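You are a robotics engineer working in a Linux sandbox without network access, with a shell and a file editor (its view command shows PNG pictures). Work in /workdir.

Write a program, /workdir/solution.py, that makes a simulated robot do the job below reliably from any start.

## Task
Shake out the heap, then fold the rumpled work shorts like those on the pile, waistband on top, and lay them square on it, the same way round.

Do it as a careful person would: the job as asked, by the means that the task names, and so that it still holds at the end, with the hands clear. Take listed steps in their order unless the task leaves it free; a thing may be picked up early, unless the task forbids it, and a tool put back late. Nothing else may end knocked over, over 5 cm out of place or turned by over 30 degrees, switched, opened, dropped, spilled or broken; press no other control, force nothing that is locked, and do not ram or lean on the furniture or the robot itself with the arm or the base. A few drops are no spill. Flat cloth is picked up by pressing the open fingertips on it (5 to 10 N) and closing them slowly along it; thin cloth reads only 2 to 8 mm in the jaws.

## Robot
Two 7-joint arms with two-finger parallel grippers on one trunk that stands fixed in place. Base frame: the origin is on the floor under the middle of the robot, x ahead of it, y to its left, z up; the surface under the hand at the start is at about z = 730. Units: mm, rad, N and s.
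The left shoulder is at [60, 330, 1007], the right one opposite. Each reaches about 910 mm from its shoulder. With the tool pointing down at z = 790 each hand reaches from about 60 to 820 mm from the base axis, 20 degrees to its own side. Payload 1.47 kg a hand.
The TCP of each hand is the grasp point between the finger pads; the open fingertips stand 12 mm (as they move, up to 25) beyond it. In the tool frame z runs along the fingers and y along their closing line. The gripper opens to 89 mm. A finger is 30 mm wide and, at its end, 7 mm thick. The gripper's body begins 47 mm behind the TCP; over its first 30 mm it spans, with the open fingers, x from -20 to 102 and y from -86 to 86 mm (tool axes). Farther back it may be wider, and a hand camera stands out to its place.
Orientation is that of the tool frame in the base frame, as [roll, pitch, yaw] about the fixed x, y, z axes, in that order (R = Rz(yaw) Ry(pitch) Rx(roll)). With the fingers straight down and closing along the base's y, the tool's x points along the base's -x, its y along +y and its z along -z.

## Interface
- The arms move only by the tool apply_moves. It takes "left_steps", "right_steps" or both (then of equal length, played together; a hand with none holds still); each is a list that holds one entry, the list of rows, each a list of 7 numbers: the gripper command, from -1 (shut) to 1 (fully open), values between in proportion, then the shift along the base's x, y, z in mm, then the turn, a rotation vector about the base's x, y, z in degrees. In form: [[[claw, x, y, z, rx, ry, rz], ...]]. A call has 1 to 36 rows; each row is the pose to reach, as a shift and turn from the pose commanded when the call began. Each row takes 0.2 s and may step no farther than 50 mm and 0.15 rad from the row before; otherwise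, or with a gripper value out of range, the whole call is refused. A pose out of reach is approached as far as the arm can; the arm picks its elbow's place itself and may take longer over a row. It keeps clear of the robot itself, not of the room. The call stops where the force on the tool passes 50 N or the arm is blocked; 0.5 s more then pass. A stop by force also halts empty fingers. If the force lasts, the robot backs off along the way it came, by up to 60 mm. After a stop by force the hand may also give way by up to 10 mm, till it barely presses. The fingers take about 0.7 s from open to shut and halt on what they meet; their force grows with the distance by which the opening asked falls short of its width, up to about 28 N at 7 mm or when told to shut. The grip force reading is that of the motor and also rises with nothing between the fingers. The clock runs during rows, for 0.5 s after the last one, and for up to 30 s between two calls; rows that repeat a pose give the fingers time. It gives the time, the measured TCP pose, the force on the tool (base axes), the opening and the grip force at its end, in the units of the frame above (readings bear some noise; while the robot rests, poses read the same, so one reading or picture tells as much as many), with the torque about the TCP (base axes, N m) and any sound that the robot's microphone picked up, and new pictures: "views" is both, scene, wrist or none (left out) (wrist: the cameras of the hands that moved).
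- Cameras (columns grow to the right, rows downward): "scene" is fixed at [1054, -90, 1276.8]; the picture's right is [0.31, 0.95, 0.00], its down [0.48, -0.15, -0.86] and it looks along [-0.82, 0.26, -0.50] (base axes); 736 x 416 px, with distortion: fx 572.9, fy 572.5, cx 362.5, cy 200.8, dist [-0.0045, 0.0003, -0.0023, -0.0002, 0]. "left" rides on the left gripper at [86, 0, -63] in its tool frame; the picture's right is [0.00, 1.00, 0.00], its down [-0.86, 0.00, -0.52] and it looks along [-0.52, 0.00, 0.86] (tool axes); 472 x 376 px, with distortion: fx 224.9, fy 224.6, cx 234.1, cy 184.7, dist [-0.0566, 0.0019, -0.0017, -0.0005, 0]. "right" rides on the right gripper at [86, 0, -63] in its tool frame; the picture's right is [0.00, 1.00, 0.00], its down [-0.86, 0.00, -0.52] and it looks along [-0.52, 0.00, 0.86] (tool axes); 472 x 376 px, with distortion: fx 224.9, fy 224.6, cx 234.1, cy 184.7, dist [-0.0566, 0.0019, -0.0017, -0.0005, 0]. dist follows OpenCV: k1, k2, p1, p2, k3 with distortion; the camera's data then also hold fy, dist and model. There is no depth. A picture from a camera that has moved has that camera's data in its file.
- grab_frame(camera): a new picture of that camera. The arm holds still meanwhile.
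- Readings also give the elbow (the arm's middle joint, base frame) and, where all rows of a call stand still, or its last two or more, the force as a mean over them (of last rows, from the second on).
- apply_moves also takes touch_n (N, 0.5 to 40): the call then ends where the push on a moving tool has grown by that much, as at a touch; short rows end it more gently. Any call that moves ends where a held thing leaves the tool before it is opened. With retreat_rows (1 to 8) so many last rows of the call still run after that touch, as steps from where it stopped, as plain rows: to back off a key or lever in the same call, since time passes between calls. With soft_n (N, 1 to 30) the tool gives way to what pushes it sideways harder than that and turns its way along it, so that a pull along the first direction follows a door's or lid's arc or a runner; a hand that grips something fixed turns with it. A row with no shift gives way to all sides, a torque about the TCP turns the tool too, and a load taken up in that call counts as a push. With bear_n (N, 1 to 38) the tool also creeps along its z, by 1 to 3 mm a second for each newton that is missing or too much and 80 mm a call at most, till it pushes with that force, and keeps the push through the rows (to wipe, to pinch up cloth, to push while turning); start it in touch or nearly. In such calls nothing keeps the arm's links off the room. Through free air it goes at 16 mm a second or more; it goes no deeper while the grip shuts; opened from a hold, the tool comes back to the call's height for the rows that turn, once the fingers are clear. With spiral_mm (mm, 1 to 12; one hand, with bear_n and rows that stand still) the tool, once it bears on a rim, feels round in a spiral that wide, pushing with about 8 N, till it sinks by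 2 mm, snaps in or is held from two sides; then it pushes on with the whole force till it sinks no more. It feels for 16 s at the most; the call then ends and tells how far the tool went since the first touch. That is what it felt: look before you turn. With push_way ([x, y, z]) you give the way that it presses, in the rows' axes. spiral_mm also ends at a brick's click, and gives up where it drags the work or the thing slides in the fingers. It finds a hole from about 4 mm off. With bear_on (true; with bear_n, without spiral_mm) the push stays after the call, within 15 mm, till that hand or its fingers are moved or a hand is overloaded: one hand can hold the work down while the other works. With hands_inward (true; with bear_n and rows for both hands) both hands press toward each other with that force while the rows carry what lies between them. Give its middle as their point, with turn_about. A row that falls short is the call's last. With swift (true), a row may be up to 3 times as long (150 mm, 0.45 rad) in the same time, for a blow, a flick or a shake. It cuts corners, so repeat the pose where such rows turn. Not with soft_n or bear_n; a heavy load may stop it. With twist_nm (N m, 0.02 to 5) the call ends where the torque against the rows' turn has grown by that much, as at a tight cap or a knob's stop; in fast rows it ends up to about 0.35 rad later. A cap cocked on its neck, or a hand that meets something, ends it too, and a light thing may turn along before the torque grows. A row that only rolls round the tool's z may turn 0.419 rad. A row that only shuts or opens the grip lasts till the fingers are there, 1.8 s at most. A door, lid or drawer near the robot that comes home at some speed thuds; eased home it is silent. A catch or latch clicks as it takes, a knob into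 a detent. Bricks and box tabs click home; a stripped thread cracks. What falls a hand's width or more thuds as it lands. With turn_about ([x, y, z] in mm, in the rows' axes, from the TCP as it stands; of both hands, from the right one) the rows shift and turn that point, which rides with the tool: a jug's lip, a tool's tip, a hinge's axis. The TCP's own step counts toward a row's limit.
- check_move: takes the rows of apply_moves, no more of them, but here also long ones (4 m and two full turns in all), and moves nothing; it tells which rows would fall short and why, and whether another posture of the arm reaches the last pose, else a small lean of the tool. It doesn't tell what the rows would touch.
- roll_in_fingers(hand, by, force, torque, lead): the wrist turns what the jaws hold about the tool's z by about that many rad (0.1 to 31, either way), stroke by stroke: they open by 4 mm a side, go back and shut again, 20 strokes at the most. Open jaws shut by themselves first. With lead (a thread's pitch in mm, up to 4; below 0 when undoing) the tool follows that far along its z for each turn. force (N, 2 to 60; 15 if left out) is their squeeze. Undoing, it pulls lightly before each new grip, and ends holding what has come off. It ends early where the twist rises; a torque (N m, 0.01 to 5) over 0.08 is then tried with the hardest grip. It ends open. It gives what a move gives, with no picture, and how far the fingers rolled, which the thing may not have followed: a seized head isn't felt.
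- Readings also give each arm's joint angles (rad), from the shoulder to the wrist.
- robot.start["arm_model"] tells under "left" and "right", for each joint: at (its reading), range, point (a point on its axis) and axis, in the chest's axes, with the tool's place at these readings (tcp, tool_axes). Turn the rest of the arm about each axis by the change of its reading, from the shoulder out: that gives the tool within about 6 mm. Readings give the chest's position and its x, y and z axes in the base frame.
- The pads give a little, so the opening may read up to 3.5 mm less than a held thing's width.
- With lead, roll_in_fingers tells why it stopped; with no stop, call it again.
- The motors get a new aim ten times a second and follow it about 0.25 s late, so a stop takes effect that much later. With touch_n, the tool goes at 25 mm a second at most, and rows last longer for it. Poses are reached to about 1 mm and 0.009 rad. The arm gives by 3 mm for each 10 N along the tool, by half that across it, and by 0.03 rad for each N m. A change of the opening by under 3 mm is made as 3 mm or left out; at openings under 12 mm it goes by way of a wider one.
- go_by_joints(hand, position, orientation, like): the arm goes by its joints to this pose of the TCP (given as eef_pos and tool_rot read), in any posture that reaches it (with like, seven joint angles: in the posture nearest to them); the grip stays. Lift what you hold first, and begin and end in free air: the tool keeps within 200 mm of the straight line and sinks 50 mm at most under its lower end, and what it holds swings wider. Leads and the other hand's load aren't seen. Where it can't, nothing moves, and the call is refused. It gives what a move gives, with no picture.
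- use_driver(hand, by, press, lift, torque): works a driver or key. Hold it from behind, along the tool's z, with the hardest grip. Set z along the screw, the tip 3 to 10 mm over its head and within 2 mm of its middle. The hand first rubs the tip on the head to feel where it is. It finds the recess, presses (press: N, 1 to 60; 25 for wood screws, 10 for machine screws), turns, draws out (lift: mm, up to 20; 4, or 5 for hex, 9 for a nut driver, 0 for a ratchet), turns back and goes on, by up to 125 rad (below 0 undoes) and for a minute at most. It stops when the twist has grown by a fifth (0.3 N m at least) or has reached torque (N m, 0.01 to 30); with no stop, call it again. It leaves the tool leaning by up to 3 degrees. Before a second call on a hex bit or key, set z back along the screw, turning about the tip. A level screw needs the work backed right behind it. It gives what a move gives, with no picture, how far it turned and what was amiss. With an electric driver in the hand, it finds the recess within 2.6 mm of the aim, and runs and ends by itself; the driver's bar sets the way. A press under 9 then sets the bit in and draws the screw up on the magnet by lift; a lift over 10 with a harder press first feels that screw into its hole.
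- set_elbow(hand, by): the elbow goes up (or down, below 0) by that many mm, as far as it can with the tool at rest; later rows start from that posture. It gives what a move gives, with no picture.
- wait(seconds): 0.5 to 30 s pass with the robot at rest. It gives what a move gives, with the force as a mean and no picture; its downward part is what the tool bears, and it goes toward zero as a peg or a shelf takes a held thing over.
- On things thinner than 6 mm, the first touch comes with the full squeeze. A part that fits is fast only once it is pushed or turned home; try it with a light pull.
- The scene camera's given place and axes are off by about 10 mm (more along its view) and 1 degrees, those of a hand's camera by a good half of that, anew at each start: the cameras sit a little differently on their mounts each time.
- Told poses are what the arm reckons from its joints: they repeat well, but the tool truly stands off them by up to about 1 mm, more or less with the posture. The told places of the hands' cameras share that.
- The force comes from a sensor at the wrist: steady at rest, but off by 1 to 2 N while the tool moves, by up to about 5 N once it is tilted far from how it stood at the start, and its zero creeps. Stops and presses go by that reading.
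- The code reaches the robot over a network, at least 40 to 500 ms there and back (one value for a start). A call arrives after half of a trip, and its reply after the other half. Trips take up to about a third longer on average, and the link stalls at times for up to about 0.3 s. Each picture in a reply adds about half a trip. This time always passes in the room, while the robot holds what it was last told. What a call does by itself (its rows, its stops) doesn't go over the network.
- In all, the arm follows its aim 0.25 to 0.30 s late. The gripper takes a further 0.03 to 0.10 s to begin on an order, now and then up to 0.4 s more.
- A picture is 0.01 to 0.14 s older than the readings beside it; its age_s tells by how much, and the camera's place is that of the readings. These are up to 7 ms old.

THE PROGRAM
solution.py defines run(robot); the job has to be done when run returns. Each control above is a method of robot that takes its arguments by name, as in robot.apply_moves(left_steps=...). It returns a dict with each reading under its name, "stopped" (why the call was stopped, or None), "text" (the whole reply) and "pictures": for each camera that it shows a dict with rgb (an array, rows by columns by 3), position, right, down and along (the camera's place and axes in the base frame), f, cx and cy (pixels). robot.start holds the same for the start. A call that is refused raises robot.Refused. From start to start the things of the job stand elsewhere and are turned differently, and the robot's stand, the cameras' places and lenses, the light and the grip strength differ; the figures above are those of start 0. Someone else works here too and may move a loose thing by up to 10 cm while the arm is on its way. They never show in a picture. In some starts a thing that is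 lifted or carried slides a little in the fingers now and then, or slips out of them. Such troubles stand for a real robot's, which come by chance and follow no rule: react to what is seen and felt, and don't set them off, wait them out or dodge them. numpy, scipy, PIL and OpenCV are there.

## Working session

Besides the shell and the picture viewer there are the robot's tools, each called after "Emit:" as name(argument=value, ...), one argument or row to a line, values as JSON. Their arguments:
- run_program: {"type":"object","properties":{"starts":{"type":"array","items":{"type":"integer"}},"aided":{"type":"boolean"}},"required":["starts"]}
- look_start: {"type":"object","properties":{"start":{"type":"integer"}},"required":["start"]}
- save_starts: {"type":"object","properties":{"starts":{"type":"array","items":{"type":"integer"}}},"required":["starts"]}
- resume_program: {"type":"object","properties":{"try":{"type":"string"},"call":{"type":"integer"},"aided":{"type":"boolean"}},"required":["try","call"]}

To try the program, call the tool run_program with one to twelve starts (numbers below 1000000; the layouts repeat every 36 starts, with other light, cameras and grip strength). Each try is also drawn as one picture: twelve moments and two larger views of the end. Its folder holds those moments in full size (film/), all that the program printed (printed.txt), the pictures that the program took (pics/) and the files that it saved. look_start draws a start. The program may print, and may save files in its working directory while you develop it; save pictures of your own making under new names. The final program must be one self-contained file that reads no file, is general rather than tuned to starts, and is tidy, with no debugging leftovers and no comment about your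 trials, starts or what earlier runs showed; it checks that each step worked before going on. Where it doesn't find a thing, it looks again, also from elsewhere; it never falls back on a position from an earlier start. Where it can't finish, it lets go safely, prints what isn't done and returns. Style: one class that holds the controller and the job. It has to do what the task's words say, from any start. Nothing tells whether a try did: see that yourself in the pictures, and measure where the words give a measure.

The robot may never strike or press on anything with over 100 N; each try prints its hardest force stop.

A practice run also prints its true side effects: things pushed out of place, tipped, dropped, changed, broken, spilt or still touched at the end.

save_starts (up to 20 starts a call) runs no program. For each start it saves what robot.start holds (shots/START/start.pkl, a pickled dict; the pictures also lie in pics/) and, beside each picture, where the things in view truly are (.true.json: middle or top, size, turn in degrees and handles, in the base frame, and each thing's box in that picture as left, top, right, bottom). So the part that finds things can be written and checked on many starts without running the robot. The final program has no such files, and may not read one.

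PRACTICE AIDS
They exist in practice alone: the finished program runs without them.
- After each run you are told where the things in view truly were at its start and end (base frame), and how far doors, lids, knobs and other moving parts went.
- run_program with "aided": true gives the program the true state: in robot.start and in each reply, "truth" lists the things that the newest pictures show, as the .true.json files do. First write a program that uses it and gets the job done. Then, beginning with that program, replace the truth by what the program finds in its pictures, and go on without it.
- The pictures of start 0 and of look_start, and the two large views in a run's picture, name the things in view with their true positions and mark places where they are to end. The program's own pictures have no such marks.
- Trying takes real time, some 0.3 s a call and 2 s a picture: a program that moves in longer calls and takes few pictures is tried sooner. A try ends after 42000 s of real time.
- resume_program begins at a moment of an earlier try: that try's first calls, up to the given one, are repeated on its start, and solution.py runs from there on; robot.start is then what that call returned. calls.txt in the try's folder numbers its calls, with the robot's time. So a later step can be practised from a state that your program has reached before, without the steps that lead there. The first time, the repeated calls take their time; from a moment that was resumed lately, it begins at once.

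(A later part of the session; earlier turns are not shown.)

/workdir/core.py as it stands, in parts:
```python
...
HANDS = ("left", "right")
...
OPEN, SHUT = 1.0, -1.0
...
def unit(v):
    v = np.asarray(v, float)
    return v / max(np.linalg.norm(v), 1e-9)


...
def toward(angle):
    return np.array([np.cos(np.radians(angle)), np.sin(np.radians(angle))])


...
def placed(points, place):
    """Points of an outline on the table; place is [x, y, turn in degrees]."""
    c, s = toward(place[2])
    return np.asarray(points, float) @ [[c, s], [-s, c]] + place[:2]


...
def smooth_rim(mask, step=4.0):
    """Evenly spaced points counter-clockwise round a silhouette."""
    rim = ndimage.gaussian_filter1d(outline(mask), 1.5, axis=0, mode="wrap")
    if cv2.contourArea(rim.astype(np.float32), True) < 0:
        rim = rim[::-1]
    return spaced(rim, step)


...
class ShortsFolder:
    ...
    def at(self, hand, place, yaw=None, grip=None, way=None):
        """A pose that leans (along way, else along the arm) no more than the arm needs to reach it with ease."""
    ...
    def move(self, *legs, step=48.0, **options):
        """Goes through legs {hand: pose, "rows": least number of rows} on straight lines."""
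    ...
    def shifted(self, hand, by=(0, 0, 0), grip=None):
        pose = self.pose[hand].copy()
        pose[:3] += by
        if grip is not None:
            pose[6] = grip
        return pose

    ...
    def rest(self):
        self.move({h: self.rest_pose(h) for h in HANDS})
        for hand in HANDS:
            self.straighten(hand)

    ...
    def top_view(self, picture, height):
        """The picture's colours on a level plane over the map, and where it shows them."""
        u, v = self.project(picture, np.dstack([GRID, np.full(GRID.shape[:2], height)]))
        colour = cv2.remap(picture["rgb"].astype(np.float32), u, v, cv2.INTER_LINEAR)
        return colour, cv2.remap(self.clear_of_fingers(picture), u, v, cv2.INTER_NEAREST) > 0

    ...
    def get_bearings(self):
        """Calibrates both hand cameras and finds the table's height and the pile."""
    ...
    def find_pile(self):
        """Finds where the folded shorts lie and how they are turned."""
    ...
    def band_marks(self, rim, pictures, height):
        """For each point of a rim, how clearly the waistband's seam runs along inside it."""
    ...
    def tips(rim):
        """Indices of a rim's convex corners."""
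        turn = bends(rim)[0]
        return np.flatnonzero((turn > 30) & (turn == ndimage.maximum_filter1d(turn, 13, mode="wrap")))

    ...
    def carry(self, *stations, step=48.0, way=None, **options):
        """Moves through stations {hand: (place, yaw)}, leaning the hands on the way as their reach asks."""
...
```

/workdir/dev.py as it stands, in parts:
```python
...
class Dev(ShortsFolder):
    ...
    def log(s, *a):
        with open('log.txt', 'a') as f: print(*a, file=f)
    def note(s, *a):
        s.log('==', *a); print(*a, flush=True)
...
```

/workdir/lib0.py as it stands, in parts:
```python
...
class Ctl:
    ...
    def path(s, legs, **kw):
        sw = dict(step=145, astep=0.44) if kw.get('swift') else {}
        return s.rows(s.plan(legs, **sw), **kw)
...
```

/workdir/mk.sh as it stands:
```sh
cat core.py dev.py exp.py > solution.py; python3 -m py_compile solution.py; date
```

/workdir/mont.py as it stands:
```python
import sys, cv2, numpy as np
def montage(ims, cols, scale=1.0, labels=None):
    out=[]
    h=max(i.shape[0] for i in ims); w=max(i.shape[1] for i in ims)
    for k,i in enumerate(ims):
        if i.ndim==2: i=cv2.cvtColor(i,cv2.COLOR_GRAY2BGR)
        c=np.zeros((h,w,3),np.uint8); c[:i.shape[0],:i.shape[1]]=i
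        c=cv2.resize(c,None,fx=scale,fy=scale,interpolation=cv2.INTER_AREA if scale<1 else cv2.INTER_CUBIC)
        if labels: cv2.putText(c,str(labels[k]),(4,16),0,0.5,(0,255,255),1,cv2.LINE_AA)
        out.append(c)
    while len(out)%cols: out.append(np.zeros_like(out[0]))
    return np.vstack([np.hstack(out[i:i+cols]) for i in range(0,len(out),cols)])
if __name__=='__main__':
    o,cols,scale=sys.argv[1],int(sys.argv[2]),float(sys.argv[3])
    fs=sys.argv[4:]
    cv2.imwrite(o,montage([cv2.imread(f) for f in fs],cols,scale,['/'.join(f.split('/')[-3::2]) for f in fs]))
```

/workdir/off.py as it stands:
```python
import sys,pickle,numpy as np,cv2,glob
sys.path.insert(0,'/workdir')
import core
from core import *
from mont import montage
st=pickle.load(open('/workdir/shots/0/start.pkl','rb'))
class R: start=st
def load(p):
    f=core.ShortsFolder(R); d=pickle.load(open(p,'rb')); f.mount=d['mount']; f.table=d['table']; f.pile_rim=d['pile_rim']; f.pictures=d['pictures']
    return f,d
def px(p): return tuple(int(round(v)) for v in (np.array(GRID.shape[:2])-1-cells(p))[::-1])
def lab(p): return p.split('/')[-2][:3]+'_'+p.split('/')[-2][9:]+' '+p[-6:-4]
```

View /workdir/tmp/a.png

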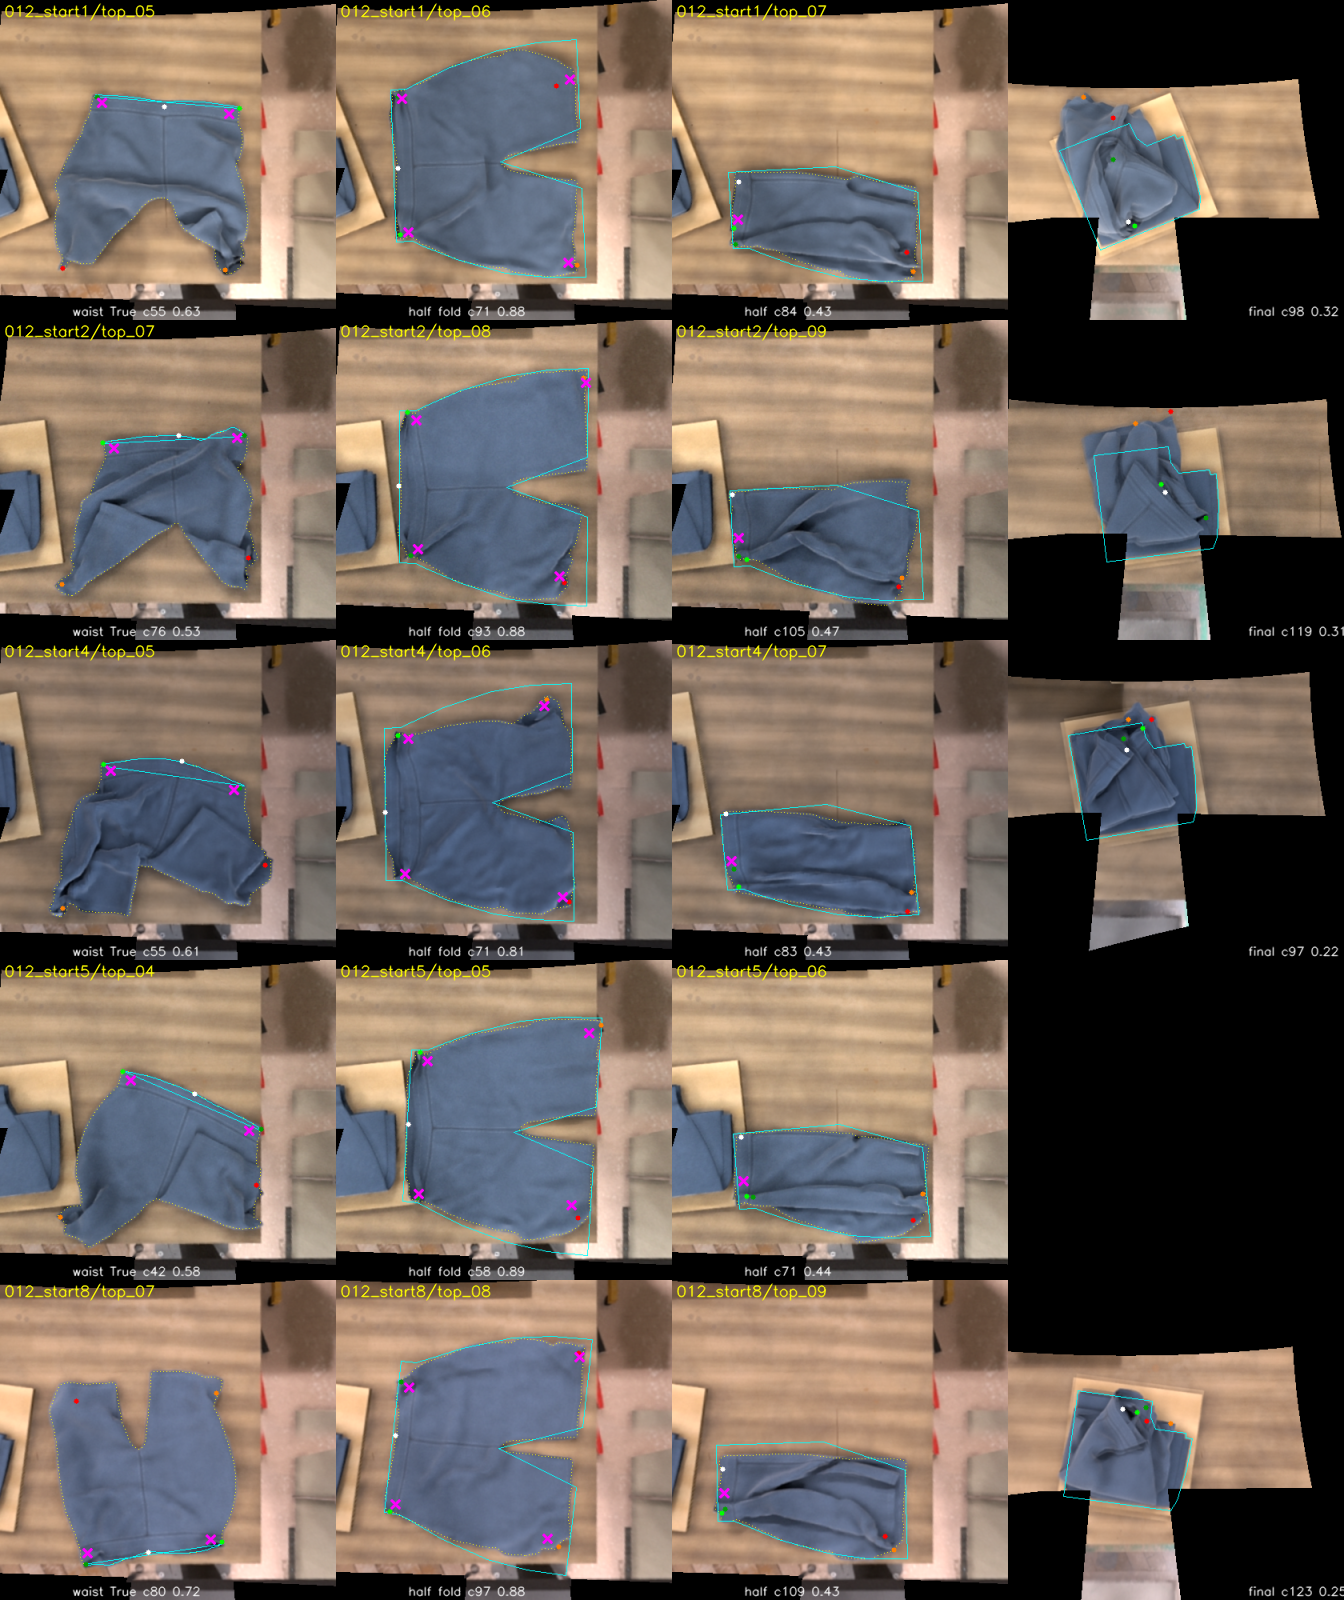

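```bash
cd /workdir && ls runs/012_start4/pics/*.png | tail -42 | xargs -n1 basename | tr '\n' ' '; python3 mont.py tmp/a.png 3 0.7 $(ls runs/012_start4/pics/*scene.png | tail -9); sed -n '/waist True/,$p' runs/012_start4/log.txt | cut -c1-210
```

```text
017_left.png 021_left.png 022_left.png 030_left.png 040_left.png 041_left.png 048_left.png 058_left.png 060_left.png 067_left.png 067_right.png 077_left.png 078_left.png 084_left.png 084_right.png 090_scene.png 091_left.png 091_right.png 091_scene.png 095_left.png 097_left.png 103_left.png 103_right.png 104_scene.png 105_left.png 105_right.png 105_scene.png 109_left.png 111_left.png 116_left.png 118_left.png 118_scene.png 120_left.png 120_scene.png 121_left.png 121_scene.png 122_left.png 122_scene.png 123_left.png 123_scene.png 125_left.png 126_left.png == waist True [[611, 302, 751, 81, 0, 0, 1], [564, -6, 751, 81, 0, 0, 1]]
#56 apply  t175.6 r6 l[609, 303, 848] F[0.1, 0.3, 0.0] w58.9/0 e322 q[-0.0, 0.0, 1.5] r[563, -7, 844] F[0.0, -0.4, 0.0] w59.5/0 e-210 q[-0.1, 0.1, -0.9]
#57 apply  t177.7 r12 l[609, 303, 762] F[0.3, 0.1, 0.0] w58.9/0 e318 q[-0.0, 0.0, 1.5] r[563, -7, 759] F[-0.2, -0.3, -0.1] w59.5/0 e-194 q[-0.1, 0.1, -0.9]
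#58 apply {'bear_n': 7.0} t179.3 r18 l[609, 303, 754] F[0.5, 0.4, 1.9] w58.9/0 e318 q[-0.0, 0.0, 1.5] r[564, -7, 754] F[-1.1, -1.0, 5.1] w60.0/2 e-194 q[-0.1, 0.1, -0.9]
#59 apply {'bear_n': 7.0} t182.7 r44 l[611, 302, 758] F[-0.5, -0.3, 6.8] w8.3/26 e318 q[-0.0, 0.0, 1.5] r[563, -5, 758] F[-1.7, 0.8, 7.2] w7.7/27 e-194 q[-0.1, 0.1, -0.9]
#60 apply  t183.8 r14 l[609, 303, 777] F[0.4, 0.0, -0.6] w7.2/23 e318 q[-0.0, 0.0, 1.5] r[562, -7, 777] F[-0.2, 0.2, -0.2] w7.2/26 e-198 q[-0.1, 0.1, -0.9]
#61 apply  t188.4 r47 l[559, 316, 1325] F[0.5, 0.1, -1.4] w6.7/21 e328 q[-0.1, 0.0, 1.6] r[560, 3, 1324] F[-1.0, 1.0, -0.3] w6.7/25 e-280 q[-0.0, 0.0, -1.0]
#62 apply {'touch_n': 2.5} t190.2 r18 l[559, 326, 1324] F[0.3, -0.9, -1.6] w6.7/21 e329 q[-0.1, 0.0, 1.6] r[560, -8, 1325] F[-1.7, 1.1, 0.2] w6.7/25 e-286 q[-0.0, 0.0, -1.0] stopped in row 1 (right hand): the f
#63 apply  t191.4 r12 l[559, 324, 1325] F[0.6, 0.0, -1.6] w6.7/21 e329 q[-0.1, 0.0, 1.6] r[560, -5, 1324] F[-1.3, 0.6, 0.3] w6.7/24 e-285 q[-0.0, 0.0, -1.0]
#64 apply {'swift': True} t194.8 r30 l[560, 324, 1323] F[1.2, -0.1, -2.8] w6.7/22 e329 q[-0.1, 0.0, 1.6] r[561, -5, 1323] F[-1.1, 0.3, -1.0] w6.7/25 e-286 q[0.0, 0.0, -1.0]
#65 apply  t199.8 r49 l[687, -111, 1260] F[-3.6, 1.2, -1.4] w5.1/16 e239 q[0.3, -0.2, 0.7] r[362, -110, 1259] F[4.4, -0.5, -1.3] w3.2/14 e-321 q[0.1, 0.0, 0.6]
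#66 apply  t205.2 r55 l[690, 401, 766] F[-0.5, -0.1, 0.4] w4.5/28 e371 q[0.1, -0.1, -0.1] r[361, 400, 766] F[0.4, -0.1, 3.1] w2.9/28 e-71 q[0.2, -0.2, 1.3]
#67 apply  t209.2 r32 l[689, 416, 884] F[0.3, 0.4, 0.0] w44.5/0 e370 q[0.1, -0.1, -0.1] r[360, 415, 885] F[-0.3, -0.1, 1.1] w44.8/0 e-88 q[0.2, -0.2, 1.3]
#68 apply  t211.1 r2 l[689, 416, 885] F[0.2, 0.3, -0.1] w44.5/0 e370 q[0.1, -0.1, -0.1] r[360, 415, 884] F[-0.4, 0.2, 1.0] w44.8/0 e-88 q[0.2, -0.2, 1.3]
#69 apply  t215.9 r4 r[480, -259, 1049] F[0.2, -0.4, 0.2] w88.8/0 e-333 q[-0.1, -0.0, 0.2]
#70 apply  t219.2 r3 l[563, 155, 1141] F[0.4, 0.6, -0.5] w88.8/0 e314 q[0.3, -0.0, 0.3]
#71 apply  t221.9 r4 l[346, 155, 1154] F[0.6, 0.6, 0.0] w88.8/0 e327 q[0.3, 0.2, 0.3]
== saved  call 71
== flat fit [528.9 456.8  90.6] [10.7 47.4 78.9]
corners {'left': array([705.72353342, 424.59819698]), 'right': array([807.04895351,  50.53101657])} {'left': array([336.4131697 , 430.03570935]), 'right': array([273.72459871,  -7.13194864])}
== half fold [[692, 398, 751, 90, 0, 0, 1], [773, 58, 753, 45, 25, 25, 1], [353, 405], [297, 12]]
#72 apply  t227.2 r6 l[692, 399, 853] F[0.3, 0.0, 0.0] w59.5/0 e366 q[0.1, -0.1, 1.5] r[773, 57, 853] F[-1.1, 0.0, 1.1] w60.5/0 e-230 q[0.3, -0.0, -0.4]
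#73 apply  t228.7 r6 l[691, 400, 767] F[0.3, 0.1, -0.5] w59.5/0 e372 q[0.1, -0.1, 1.5] r[773, 58, 768] F[-1.6, 0.0, 1.7] w60.5/0 e-224 q[0.3, -0.0, -0.4]
#74 apply {'bear_n': 7.0} t230.3 r10 l[691, 400, 758] F[0.6, 0.2, 0.2] w59.5/0 e372 q[0.1, -0.1, 1.5] r[775, 59, 762] F[-1.1, -0.2, 1.3] w60.5/0 e-222 q[0.3, -0.0, -0.4]
#75 apply {'bear_n': 7.0} t236.0 r65 l[694, 399, 757] F[-0.3, -0.7, 7.5] w4.0/28 e372 q[0.1, -0.1, 1.5] r[780, 65, 761] F[-2.2, 0.9, 7.6] w7.7/16 e-218 q[0.3, -0.0, -0.4]
#76 apply  t238.0 r25 l[692, 399, 776] F[-0.3, 0.3, -0.3] w4.0/28 e370 q[0.1, -0.1, 1.5] r[779, 63, 780] F[-1.0, 0.0, 1.2] w7.2/15 e-219 q[0.3, -0.0, -0.4]
#77 apply  t241.9 r44 l[520, 398, 898] F[0.4, -6.5, 0.3] w4.0/28 e343 q[0.1, -0.0, 1.4] r[536, 41, 959] F[0.1, 6.6, -1.6] w4.8/28 e-236 q[0.2, -0.1, -0.6]
#78 apply  t244.9 r41 l[350, 399, 768] F[-2.4, -22.3, 0.9] w4.0/28 e359 q[0.1, -0.0, 1.3] r[302, 24, 774] F[5.4, 21.1, 7.2] w4.8/28 e-252 q[0.4, -0.2, -0.8]
#79 apply  t250.2 r60 l[344, 409, 890] F[0.1, 0.0, 0.2] w44.8/0 e327 q[0.0, -0.0, 1.3] r[286, 11, 882] F[0.2, -0.2, -0.2] w44.8/0 e-293 q[0.5, 0.0, -0.9]
#80 apply  t251.3 r1 l[344, 409, 890] F[0.1, 0.1, 0.1] w44.8/0 e327 q[0.0, -0.0, 1.3] r[286, 11, 882] F[0.1, -0.3, 0.2] w44.8/0 e-299 q[0.5, 0.1, -0.9]
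#81 apply  t255.2 r4 r[480, -260, 1050] F[0.3, 0.2, 0.3] w88.8/0 e-321 q[0.2, 0.0, 0.1]
#82 apply  t260.0 r5 l[565, 157, 1140] F[0.4, 0.3, -0.4] w88.8/0 e316 q[0.2, -0.0, 0.3]
#83 apply  t262.6 r4 l[347, 158, 1154] F[0.4, 0.2, 0.2] w88.8/0 e340 q[0.2, 0.2, 0.4]
== saved  call 83
== half fit [502.2 457.9  95.6] [ 4.  21.6 33.4]
== half [[385, 430, 753, 6, -15, -1, 1]]
#84 apply  t266.0 r4 l[386, 434, 854] F[0.0, -0.3, 0.7] w70.4/0 e344 q[-0.2, -0.1, -0.1]
#85 apply  t267.3 r3 l[386, 434, 768] F[0.5, 0.3, 0.0] w70.4/0 e347 q[-0.2, -0.0, -0.2]
#86 apply {'bear_n': 10} t268.9 r15 l[383, 434, 757] F[0.4, 0.6, 2.4] w70.4/0 e347 q[-0.2, -0.0, -0.2]
#87 apply {'bear_n': 10} t272.7 r51 l[386, 433, 762] F[0.1, -1.9, 11.2] w4.0/28 e347 q[-0.2, -0.0, -0.2]
#88 apply  t273.8 r20 l[382, 434, 781] F[0.0, -0.6, -0.5] w3.5/28 e346 q[-0.2, -0.0, -0.2]
#89 apply  t277.4 r38 l[399, 198, 1255] F[0.5, 0.8, -2.6] w3.5/28 e321 q[0.2, 0.0, 0.4]
#90 apply  t284.5 r65 l[759, 732, 1267] F[0.9, 0.6, -3.4] w3.5/28 e450 q[0.3, 1.2, 0.2]
#91 apply  t286.8 r19 l[759, 734, 1201] F[0.8, 0.6, -2.6] w3.2/28 e442 q[-0.0, 0.8, 0.6]
#92 apply  t290.8 r35 l[518, 691, 1175] F[1.0, 0.5, -2.1] w3.2/29 e410 q[-0.3, 0.2, 1.0]
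#93 apply  t293.4 r24 l[420, 672, 1031] F[0.7, 0.4, -1.3] w3.2/28 e374 q[-0.3, 0.0, 1.0]
#94 apply  t297.6 r51 l[701, 723, 818] F[-1.2, -0.4, 1.7] w3.2/28 e465 q[-0.2, 0.3, 1.0]
#95 apply  t300.6 r37 l[715, 725, 933] F[0.4, 0.3, -1.5] w44.0/0 e437 q[-0.2, 0.2, 1.1]
#96 apply  t304.8 r10 l[540, 675, 1091] F[0.6, 0.5, -0.2] w88.8/0 e392 q[0.0, 0.3, -0.8]
#97 apply  t307.0 r3 l[629, 626, 1059] F[0.6, 0.4, -0.1] w88.8/0 e404 q[0.0, -0.1, -0.4]
#98 apply  t309.4 r3 l[480, 480, 1103] F[0.4, 0.5, 0.3] w88.8/0 e335 q[0.1, 0.0, -0.3] r[480, -260, 1050] F[0.0, 0.2, 0.0] w88.8/0 e-322 q[0.2, 0.0, 0.1]
== real 2358
```

View /workdir/tmp/a.png

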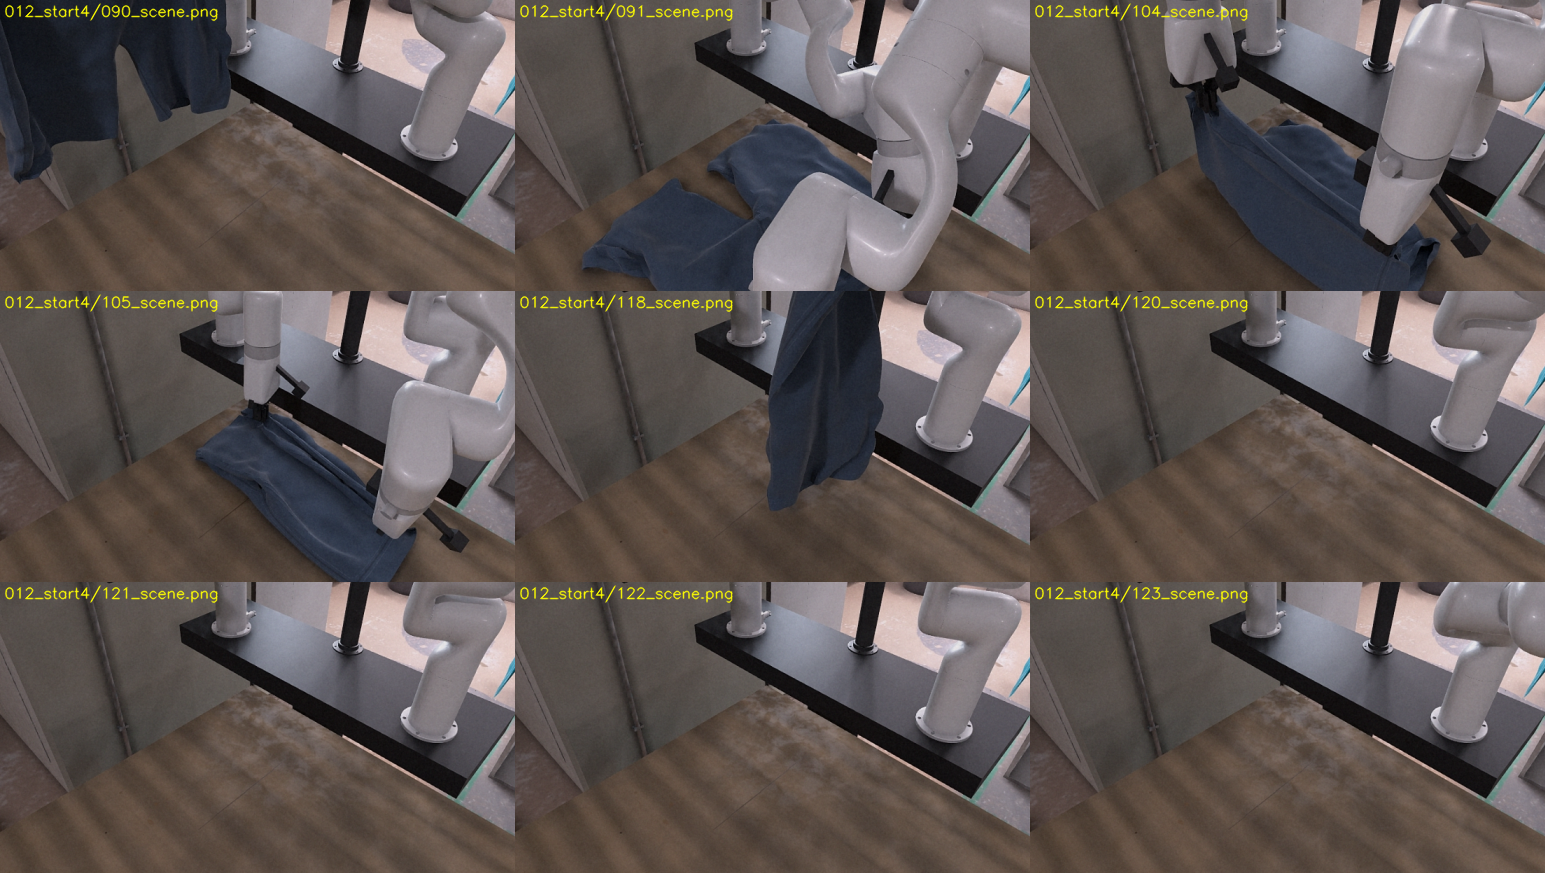

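```bash
cd /workdir && cp exp.py tmp/exp012.py && cat > exp.py <<'E'

def run(robot):
    t = time.time(); print(os.getcwd(), time.strftime('%H:%M:%S'), robot.start['t'])
    for i in range(10): robot.grab_frame(camera='left')
    print(time.strftime('%H:%M:%S'))
E
sh mk.sh
```

```text
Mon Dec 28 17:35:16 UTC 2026
```

Emit:
resume_program(
  try="012_start1",
  call=6,
  aided=true,
)

```text
start 1: the program ran to its end; ended at 24 s after 10 calls; force stops 0; side effects: none; picture: runs/013_start1/film.png
truly, at the start (base frame, mm): blue work shorts middle [544.0, 224.0, 763.0], its own corners (two of the hem, then the upper outer ends) [[494.0, 234.0, 731.0], [499.0, 115.0, 731.0], [607.0, 102.0, 733.0], [634.0, 252.0, 733.0]], the middle of its top edge [562.0, 147.0, 731.0], 18% lying open
truly, at the end (base frame, mm): blue work shorts middle [544.0, 224.0, 763.0], its own corners (two of the hem, then the upper outer ends) [[494.0, 234.0, 731.0], [499.0, 115.0, 731.0], [607.0, 102.0, 733.0], [634.0, 252.0, 733.0]], the middle of its top edge [562.0, 147.0, 731.0], 18% lying open; folded blue work shorts middle [493.0, 679.0, 766.0], turned -67.0 degrees; folded blue work shorts middle [478.0, 691.0, 750.0], turned -70.0 degrees; clothes board middle [495.0, 686.0, 736.0], turned -68.0 degrees
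/workdir/runs/013_start1 17:36:15 19.7
17:36:23
```

Emit:
resume_program(
  try="012_start4",
  call=6,
  aided=true,
)

```text
start 4: the program ran to its end; ended at 26 s after 10 calls; force stops 0; side effects: none; picture: runs/014_start4/film.png
truly, at the start (base frame, mm): blue work shorts middle [544.0, 224.0, 763.0], its own corners (two of the hem, then the upper outer ends) [[494.0, 234.0, 731.0], [499.0, 115.0, 731.0], [607.0, 102.0, 733.0], [634.0, 252.0, 733.0]], the middle of its top edge [562.0, 147.0, 731.0], 18% lying open
truly, at the end (base frame, mm): blue work shorts middle [544.0, 224.0, 763.0], its own corners (two of the hem, then the upper outer ends) [[494.0, 234.0, 731.0], [499.0, 115.0, 731.0], [607.0, 102.0, 733.0], [634.0, 252.0, 733.0]], the middle of its top edge [562.0, 147.0, 731.0], 18% lying open; folded blue work shorts middle [595.0, 674.0, 766.0], turned -79.0 degrees; folded blue work shorts middle [590.0, 678.0, 750.0], turned -82.0 degrees; clothes board middle [598.0, 680.0, 736.0], turned -80.0 degrees
/workdir/runs/014_start4 17:37:17 18.9
17:37:27
```

```bash
cd /workdir && cat > tmp/v2.py <<'E'
import sys; sys.path.insert(0,'/workdir')
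from off import *
ims=[];L=[]
for a in sys.argv[1:]:
    r,s,k=a.split('_'); p=f'runs/{r}_start{s}/top_{int(k):02d}.pkl'
    f,d=load(p); rim=smooth_rim(d['mask']); b=f.band_marks(rim,d['pictures'],f.table+8)
    tot=0;W=0
    for pic in d['pictures']:
        c,sh=f.top_view(pic,f.table+8); w=sh*(1e-12+ndimage.distance_transform_edt(sh)**3); tot=tot+c.mean(2)*w; W=W+w
    g=np.log(tot/np.maximum(W,1e-13)+5); m=d['mask'].astype(float); g=g-cv2.GaussianBlur(g*m,(0,0),10)/(cv2.GaussianBlur(m,(0,0),10)+1e-6)
    im=cv2.cvtColor(np.ascontiguousarray(np.where(d['mask'],np.clip(128+g*500,0,255),200).astype(np.uint8)[::-1,::-1]),cv2.COLOR_GRAY2BGR)
    for q,v in zip(rim,b):
        if v>0.02: cv2.circle(im,px(q),1,(0,0,255) if v>0.035 else (0,200,255),-1)
    for i in f.tips(rim): cv2.circle(im,px(rim[i]),4,(255,0,0),1)
    for q in d['truth']['own_corners'][2:]: cv2.circle(im,px(q),3,(0,255,0),-1)
    ims.append(im[100:420,250:570]);L.append(a)
cv2.imwrite('tmp/a.png',montage(ims,4,1.15,L))
E
python3 tmp/v2.py 012_6_7 012_12_6 012_31_5 012_9_6 012_0_7 012_3_6 012_12_8 012_31_7 012_35_5 012_0_6 012_9_8 012_6_5
```

```text
(no output)
```

View /workdir/tmp/a.png

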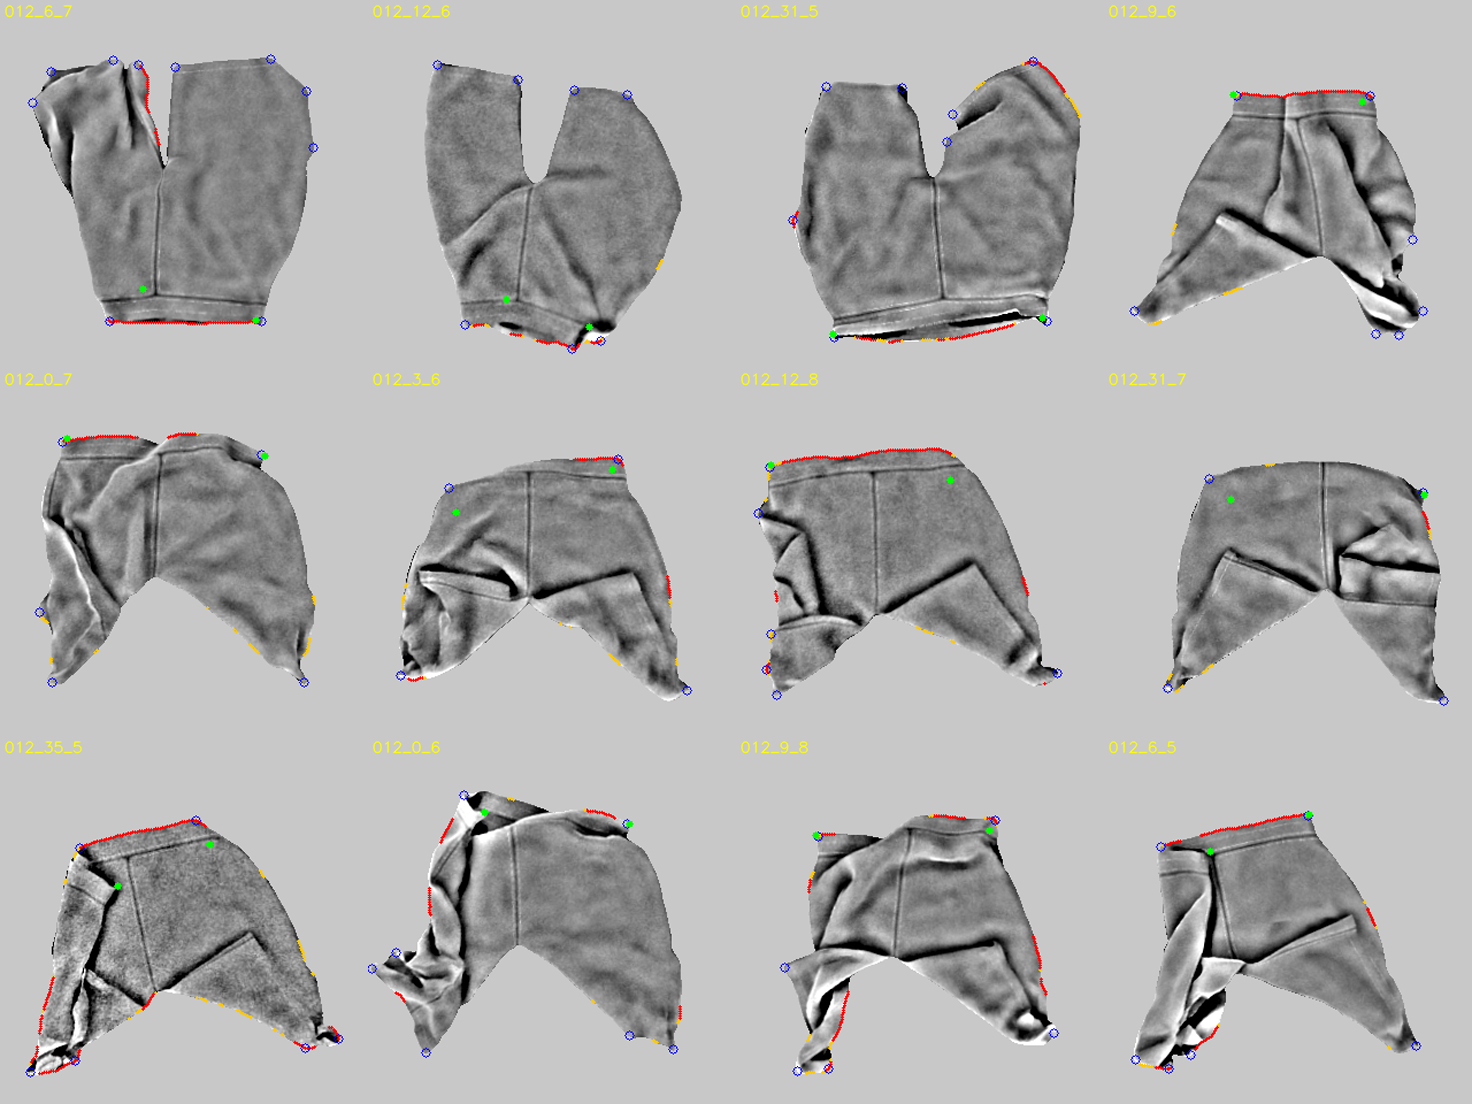

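```bash
cd /workdir && python3 - <<'E'
import glob,cv2,numpy as np
from mont import montage
ims=[];L=[]
for s in (2,5,8):
    d=f'runs/012_start{s}/pics/'
    rs=sorted(glob.glob(d+'*_right.png'))[-4:]
    for r in (rs[0],rs[2],rs[3]):
      for f in (r.replace('right','left'),r):
        im=cv2.imread(f)[110:,110:362].astype(np.float32); ims.append((255*(im/255)**0.6).astype(np.uint8)); L.append(f'{s} '+f[-13:-4])
cv2.imwrite('tmp/a.png',montage(ims,6,1,L))
E
grep -h "bear_n" runs/012_start{1,2,5,8}/log.txt | grep -v "w[56].\..\/[0-9] " | grep -o "w[0-9.]*/[0-9]*" | tr '\n' ' '
```

```text
w9.5/23 w70.0/1 w6.0/21 w5.6/19 w6.0/19 w9.2/26 w9.2/26 w8.0/17 w6.8/12 w10.4/25 w7.5/5 w6.5/21 w7.1/10 w6.1/7 w6.5/19 w3.7/4 w5.1/16 w6.5/8 w8.8/26 w8.2/28 w4.4/5 w6.5/4 w8.7/23 w6.4/10 w8.4/26 w8.1/27 w7.5/11 w7.5/15 w4.3/28 w0.0/22 w70.3/1 w6.8/25 w70.0/1 w8.4/12 w1.9/28 w11.5/26 w4.3/28 w8.4/28 w4.3/17 w9.6/27 w4.3/28 w6.5/10 w7.6/26 w7.2/13 w71.5/2 w6.5/9 grep: warning: stray \ before /
```

View /workdir/tmp/a.png

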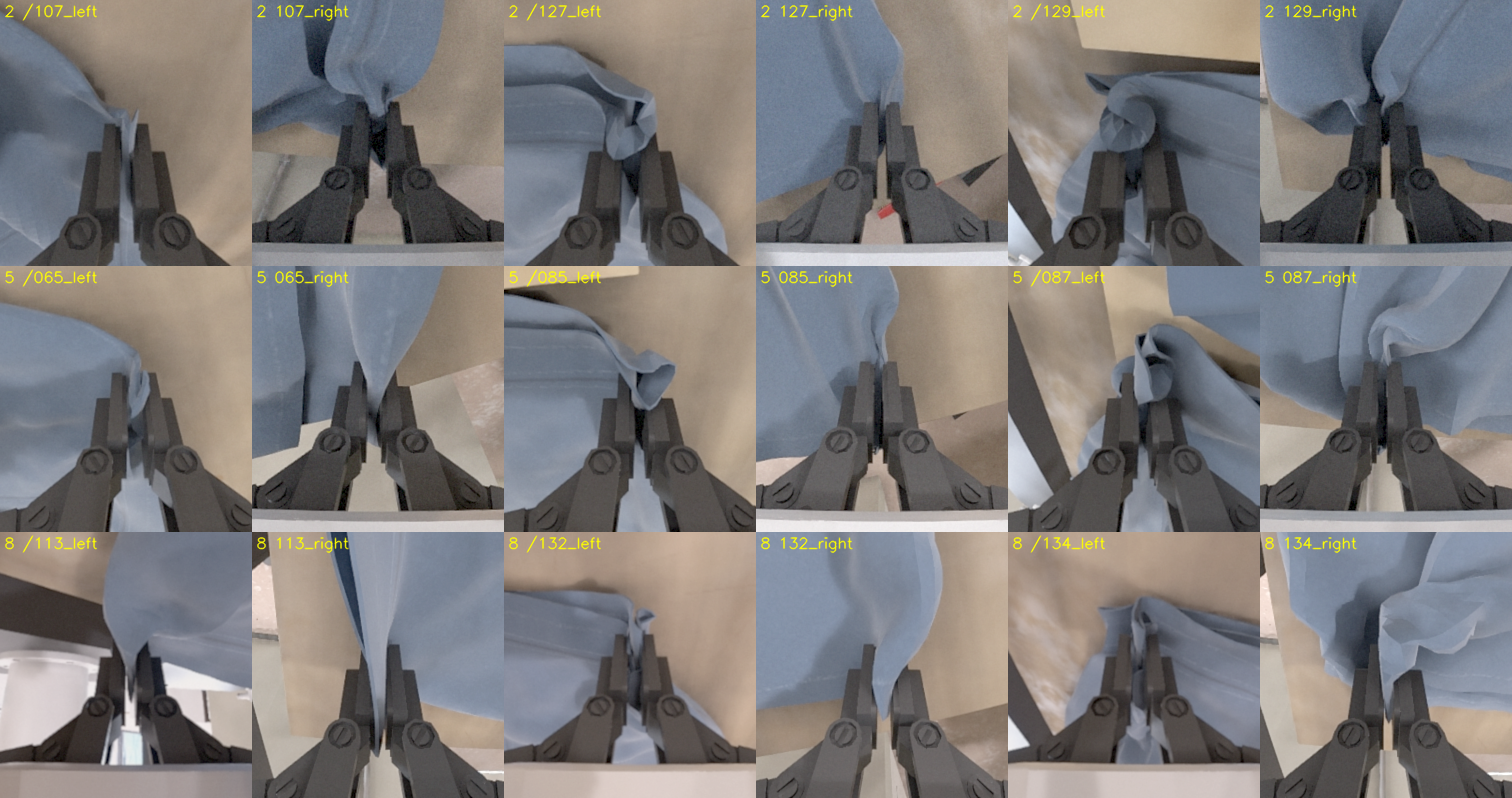

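```bash
cd /workdir
cat > exp.py <<'E'

def tp(s, tag):
    s.find_pile(); l = s.reading
    s.note(tag, s.pile.round(1), [(t['name'][:7], t['centre'], t.get('yaw')) for t in l['truth'] if t['name'][0] in 'fc'])

def run(robot):
    s = Dev(robot)
    n = int(os.getcwd().split('start')[-1])
    s.get_bearings()
    L, R = HANDS
    def pose(u, v, z, yaw, grip, place=None, way=None):
        place = s.pile if place is None else place
        return s.at(L, [*placed([u, v], place), s.table+z], place[2]+yaw, grip, way=toward(place[2]+yaw))
    if n == 8:
        for u, v in ((110, -100), (10, -110), (0, 50), (162, -100), (250, 0)):
            s.move({L: pose(u, v, 130, 0, SHUT)}); s.move({L: pose(u, v, 80, 0, SHUT)}); s.move({L: pose(u, v, 10, 0, SHUT)}, touch_n=3)
            s.note('probe', u, v, round(s.pose[L][2]-s.table, 1), s.pose[L][4:6].round(), s.reading['left_wrist_force']); s.move({L: s.shifted(L, (0, 0, 90))})
        s.rest()
        hold = {L: ([560, 330, 1300], 90), R: ([560, -10, 1300], 90)}
        s.carry(hold)
        s.carry({L: ([690, 330, 1270], 45), R: ([440, 90, 1270], 45)}, {L: ([700, 260, 1250], 15), R: ([370, 170, 1250], 15)})
        for y in (200, 240, 280, 320):
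            s.carry({L: ([700, y, 1240], 0), R: ([360, y, 1240], 0)}, views='scene')
        s.carry({L: ([700, 200, 1100], 0), R: ([360, 200, 1100], 0)}, {L: ([700, -170, 860], 0), R: ([360, -170, 860], 0)})
        s.carry({L: ([525, 100, 900], 0), R: ([255, 60, 900], 0)})
        s.carry({L: ([525, 100, 1060], 0), R: ([255, 100, 1060], 0)}, {L: ([590, 400, 1090], 75), R: ([520, 150, 1090], 75)}, {L: ([600, 590, 1060], 75), R: ([532, 344, 1060], 75)}, views='scene')
        s.carry({L: ([340, 660, 830], 75), R: ([272, 414, 830], 75)}, views='scene')
        s.rest(); return
    home = s.pile.copy(); tp(s, 'home')
    if n in (9, 1):
        goal = np.array([450, 570, -10.])
        for a, b in ((home, goal), (None, home)):
            a = s.pile.copy()
            s.move({L: pose(160, -105, 130, 0, 0.7, a)}); s.move({L: pose(160, -105, 40, 0, 0.7, a)})
            s.move({L: s.shifted(L)}, {'rows': 3}, bear_n=25)
            z = s.pose[L][2]-s.table
            p = s.pose[L].copy(); q = p.copy(); q[:2] += placed([160, -105], b)-placed([160, -105], a); q[3] += b[2]-a[2]
            s.move({L: q}, step=15, bear_n=25, views='scene')
            s.move({L: s.shifted(L, (0, 0, 100))}); s.note('goal', b.round(1)); tp(s, 'got')
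    else:
        def push(u, v, yaw, du, dv):
            a = s.pile.copy(); d = unit([du, dv])
            s.move({L: pose(u-25*d[0], v-25*d[1], 130, yaw, 1, a)}); s.move({L: pose(u-25*d[0], v-25*d[1], 17, yaw, 1, a)})
            s.move({L: pose(u+du, v+dv, 17, yaw, 1, a)}, step=20, views='scene')
            s.move({L: s.shifted(L, (*placed(-10*d, [0, 0, a[2]]), 0))}, {L: s.shifted(L, (*placed(-10*d, [0, 0, a[2]]), 120))})
            s.note('goal', placed([du, dv], a).round(1)); tp(s, 'got')
        push(4, 200, 90, 0, -110); push(199, 5, 0, -80, 0); push(-191, 5, 0, 80, 0); push(4, -190, 90, 0, 110)
    s.rest()
E
sh mk.sh
```

```text
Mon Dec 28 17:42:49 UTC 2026
```

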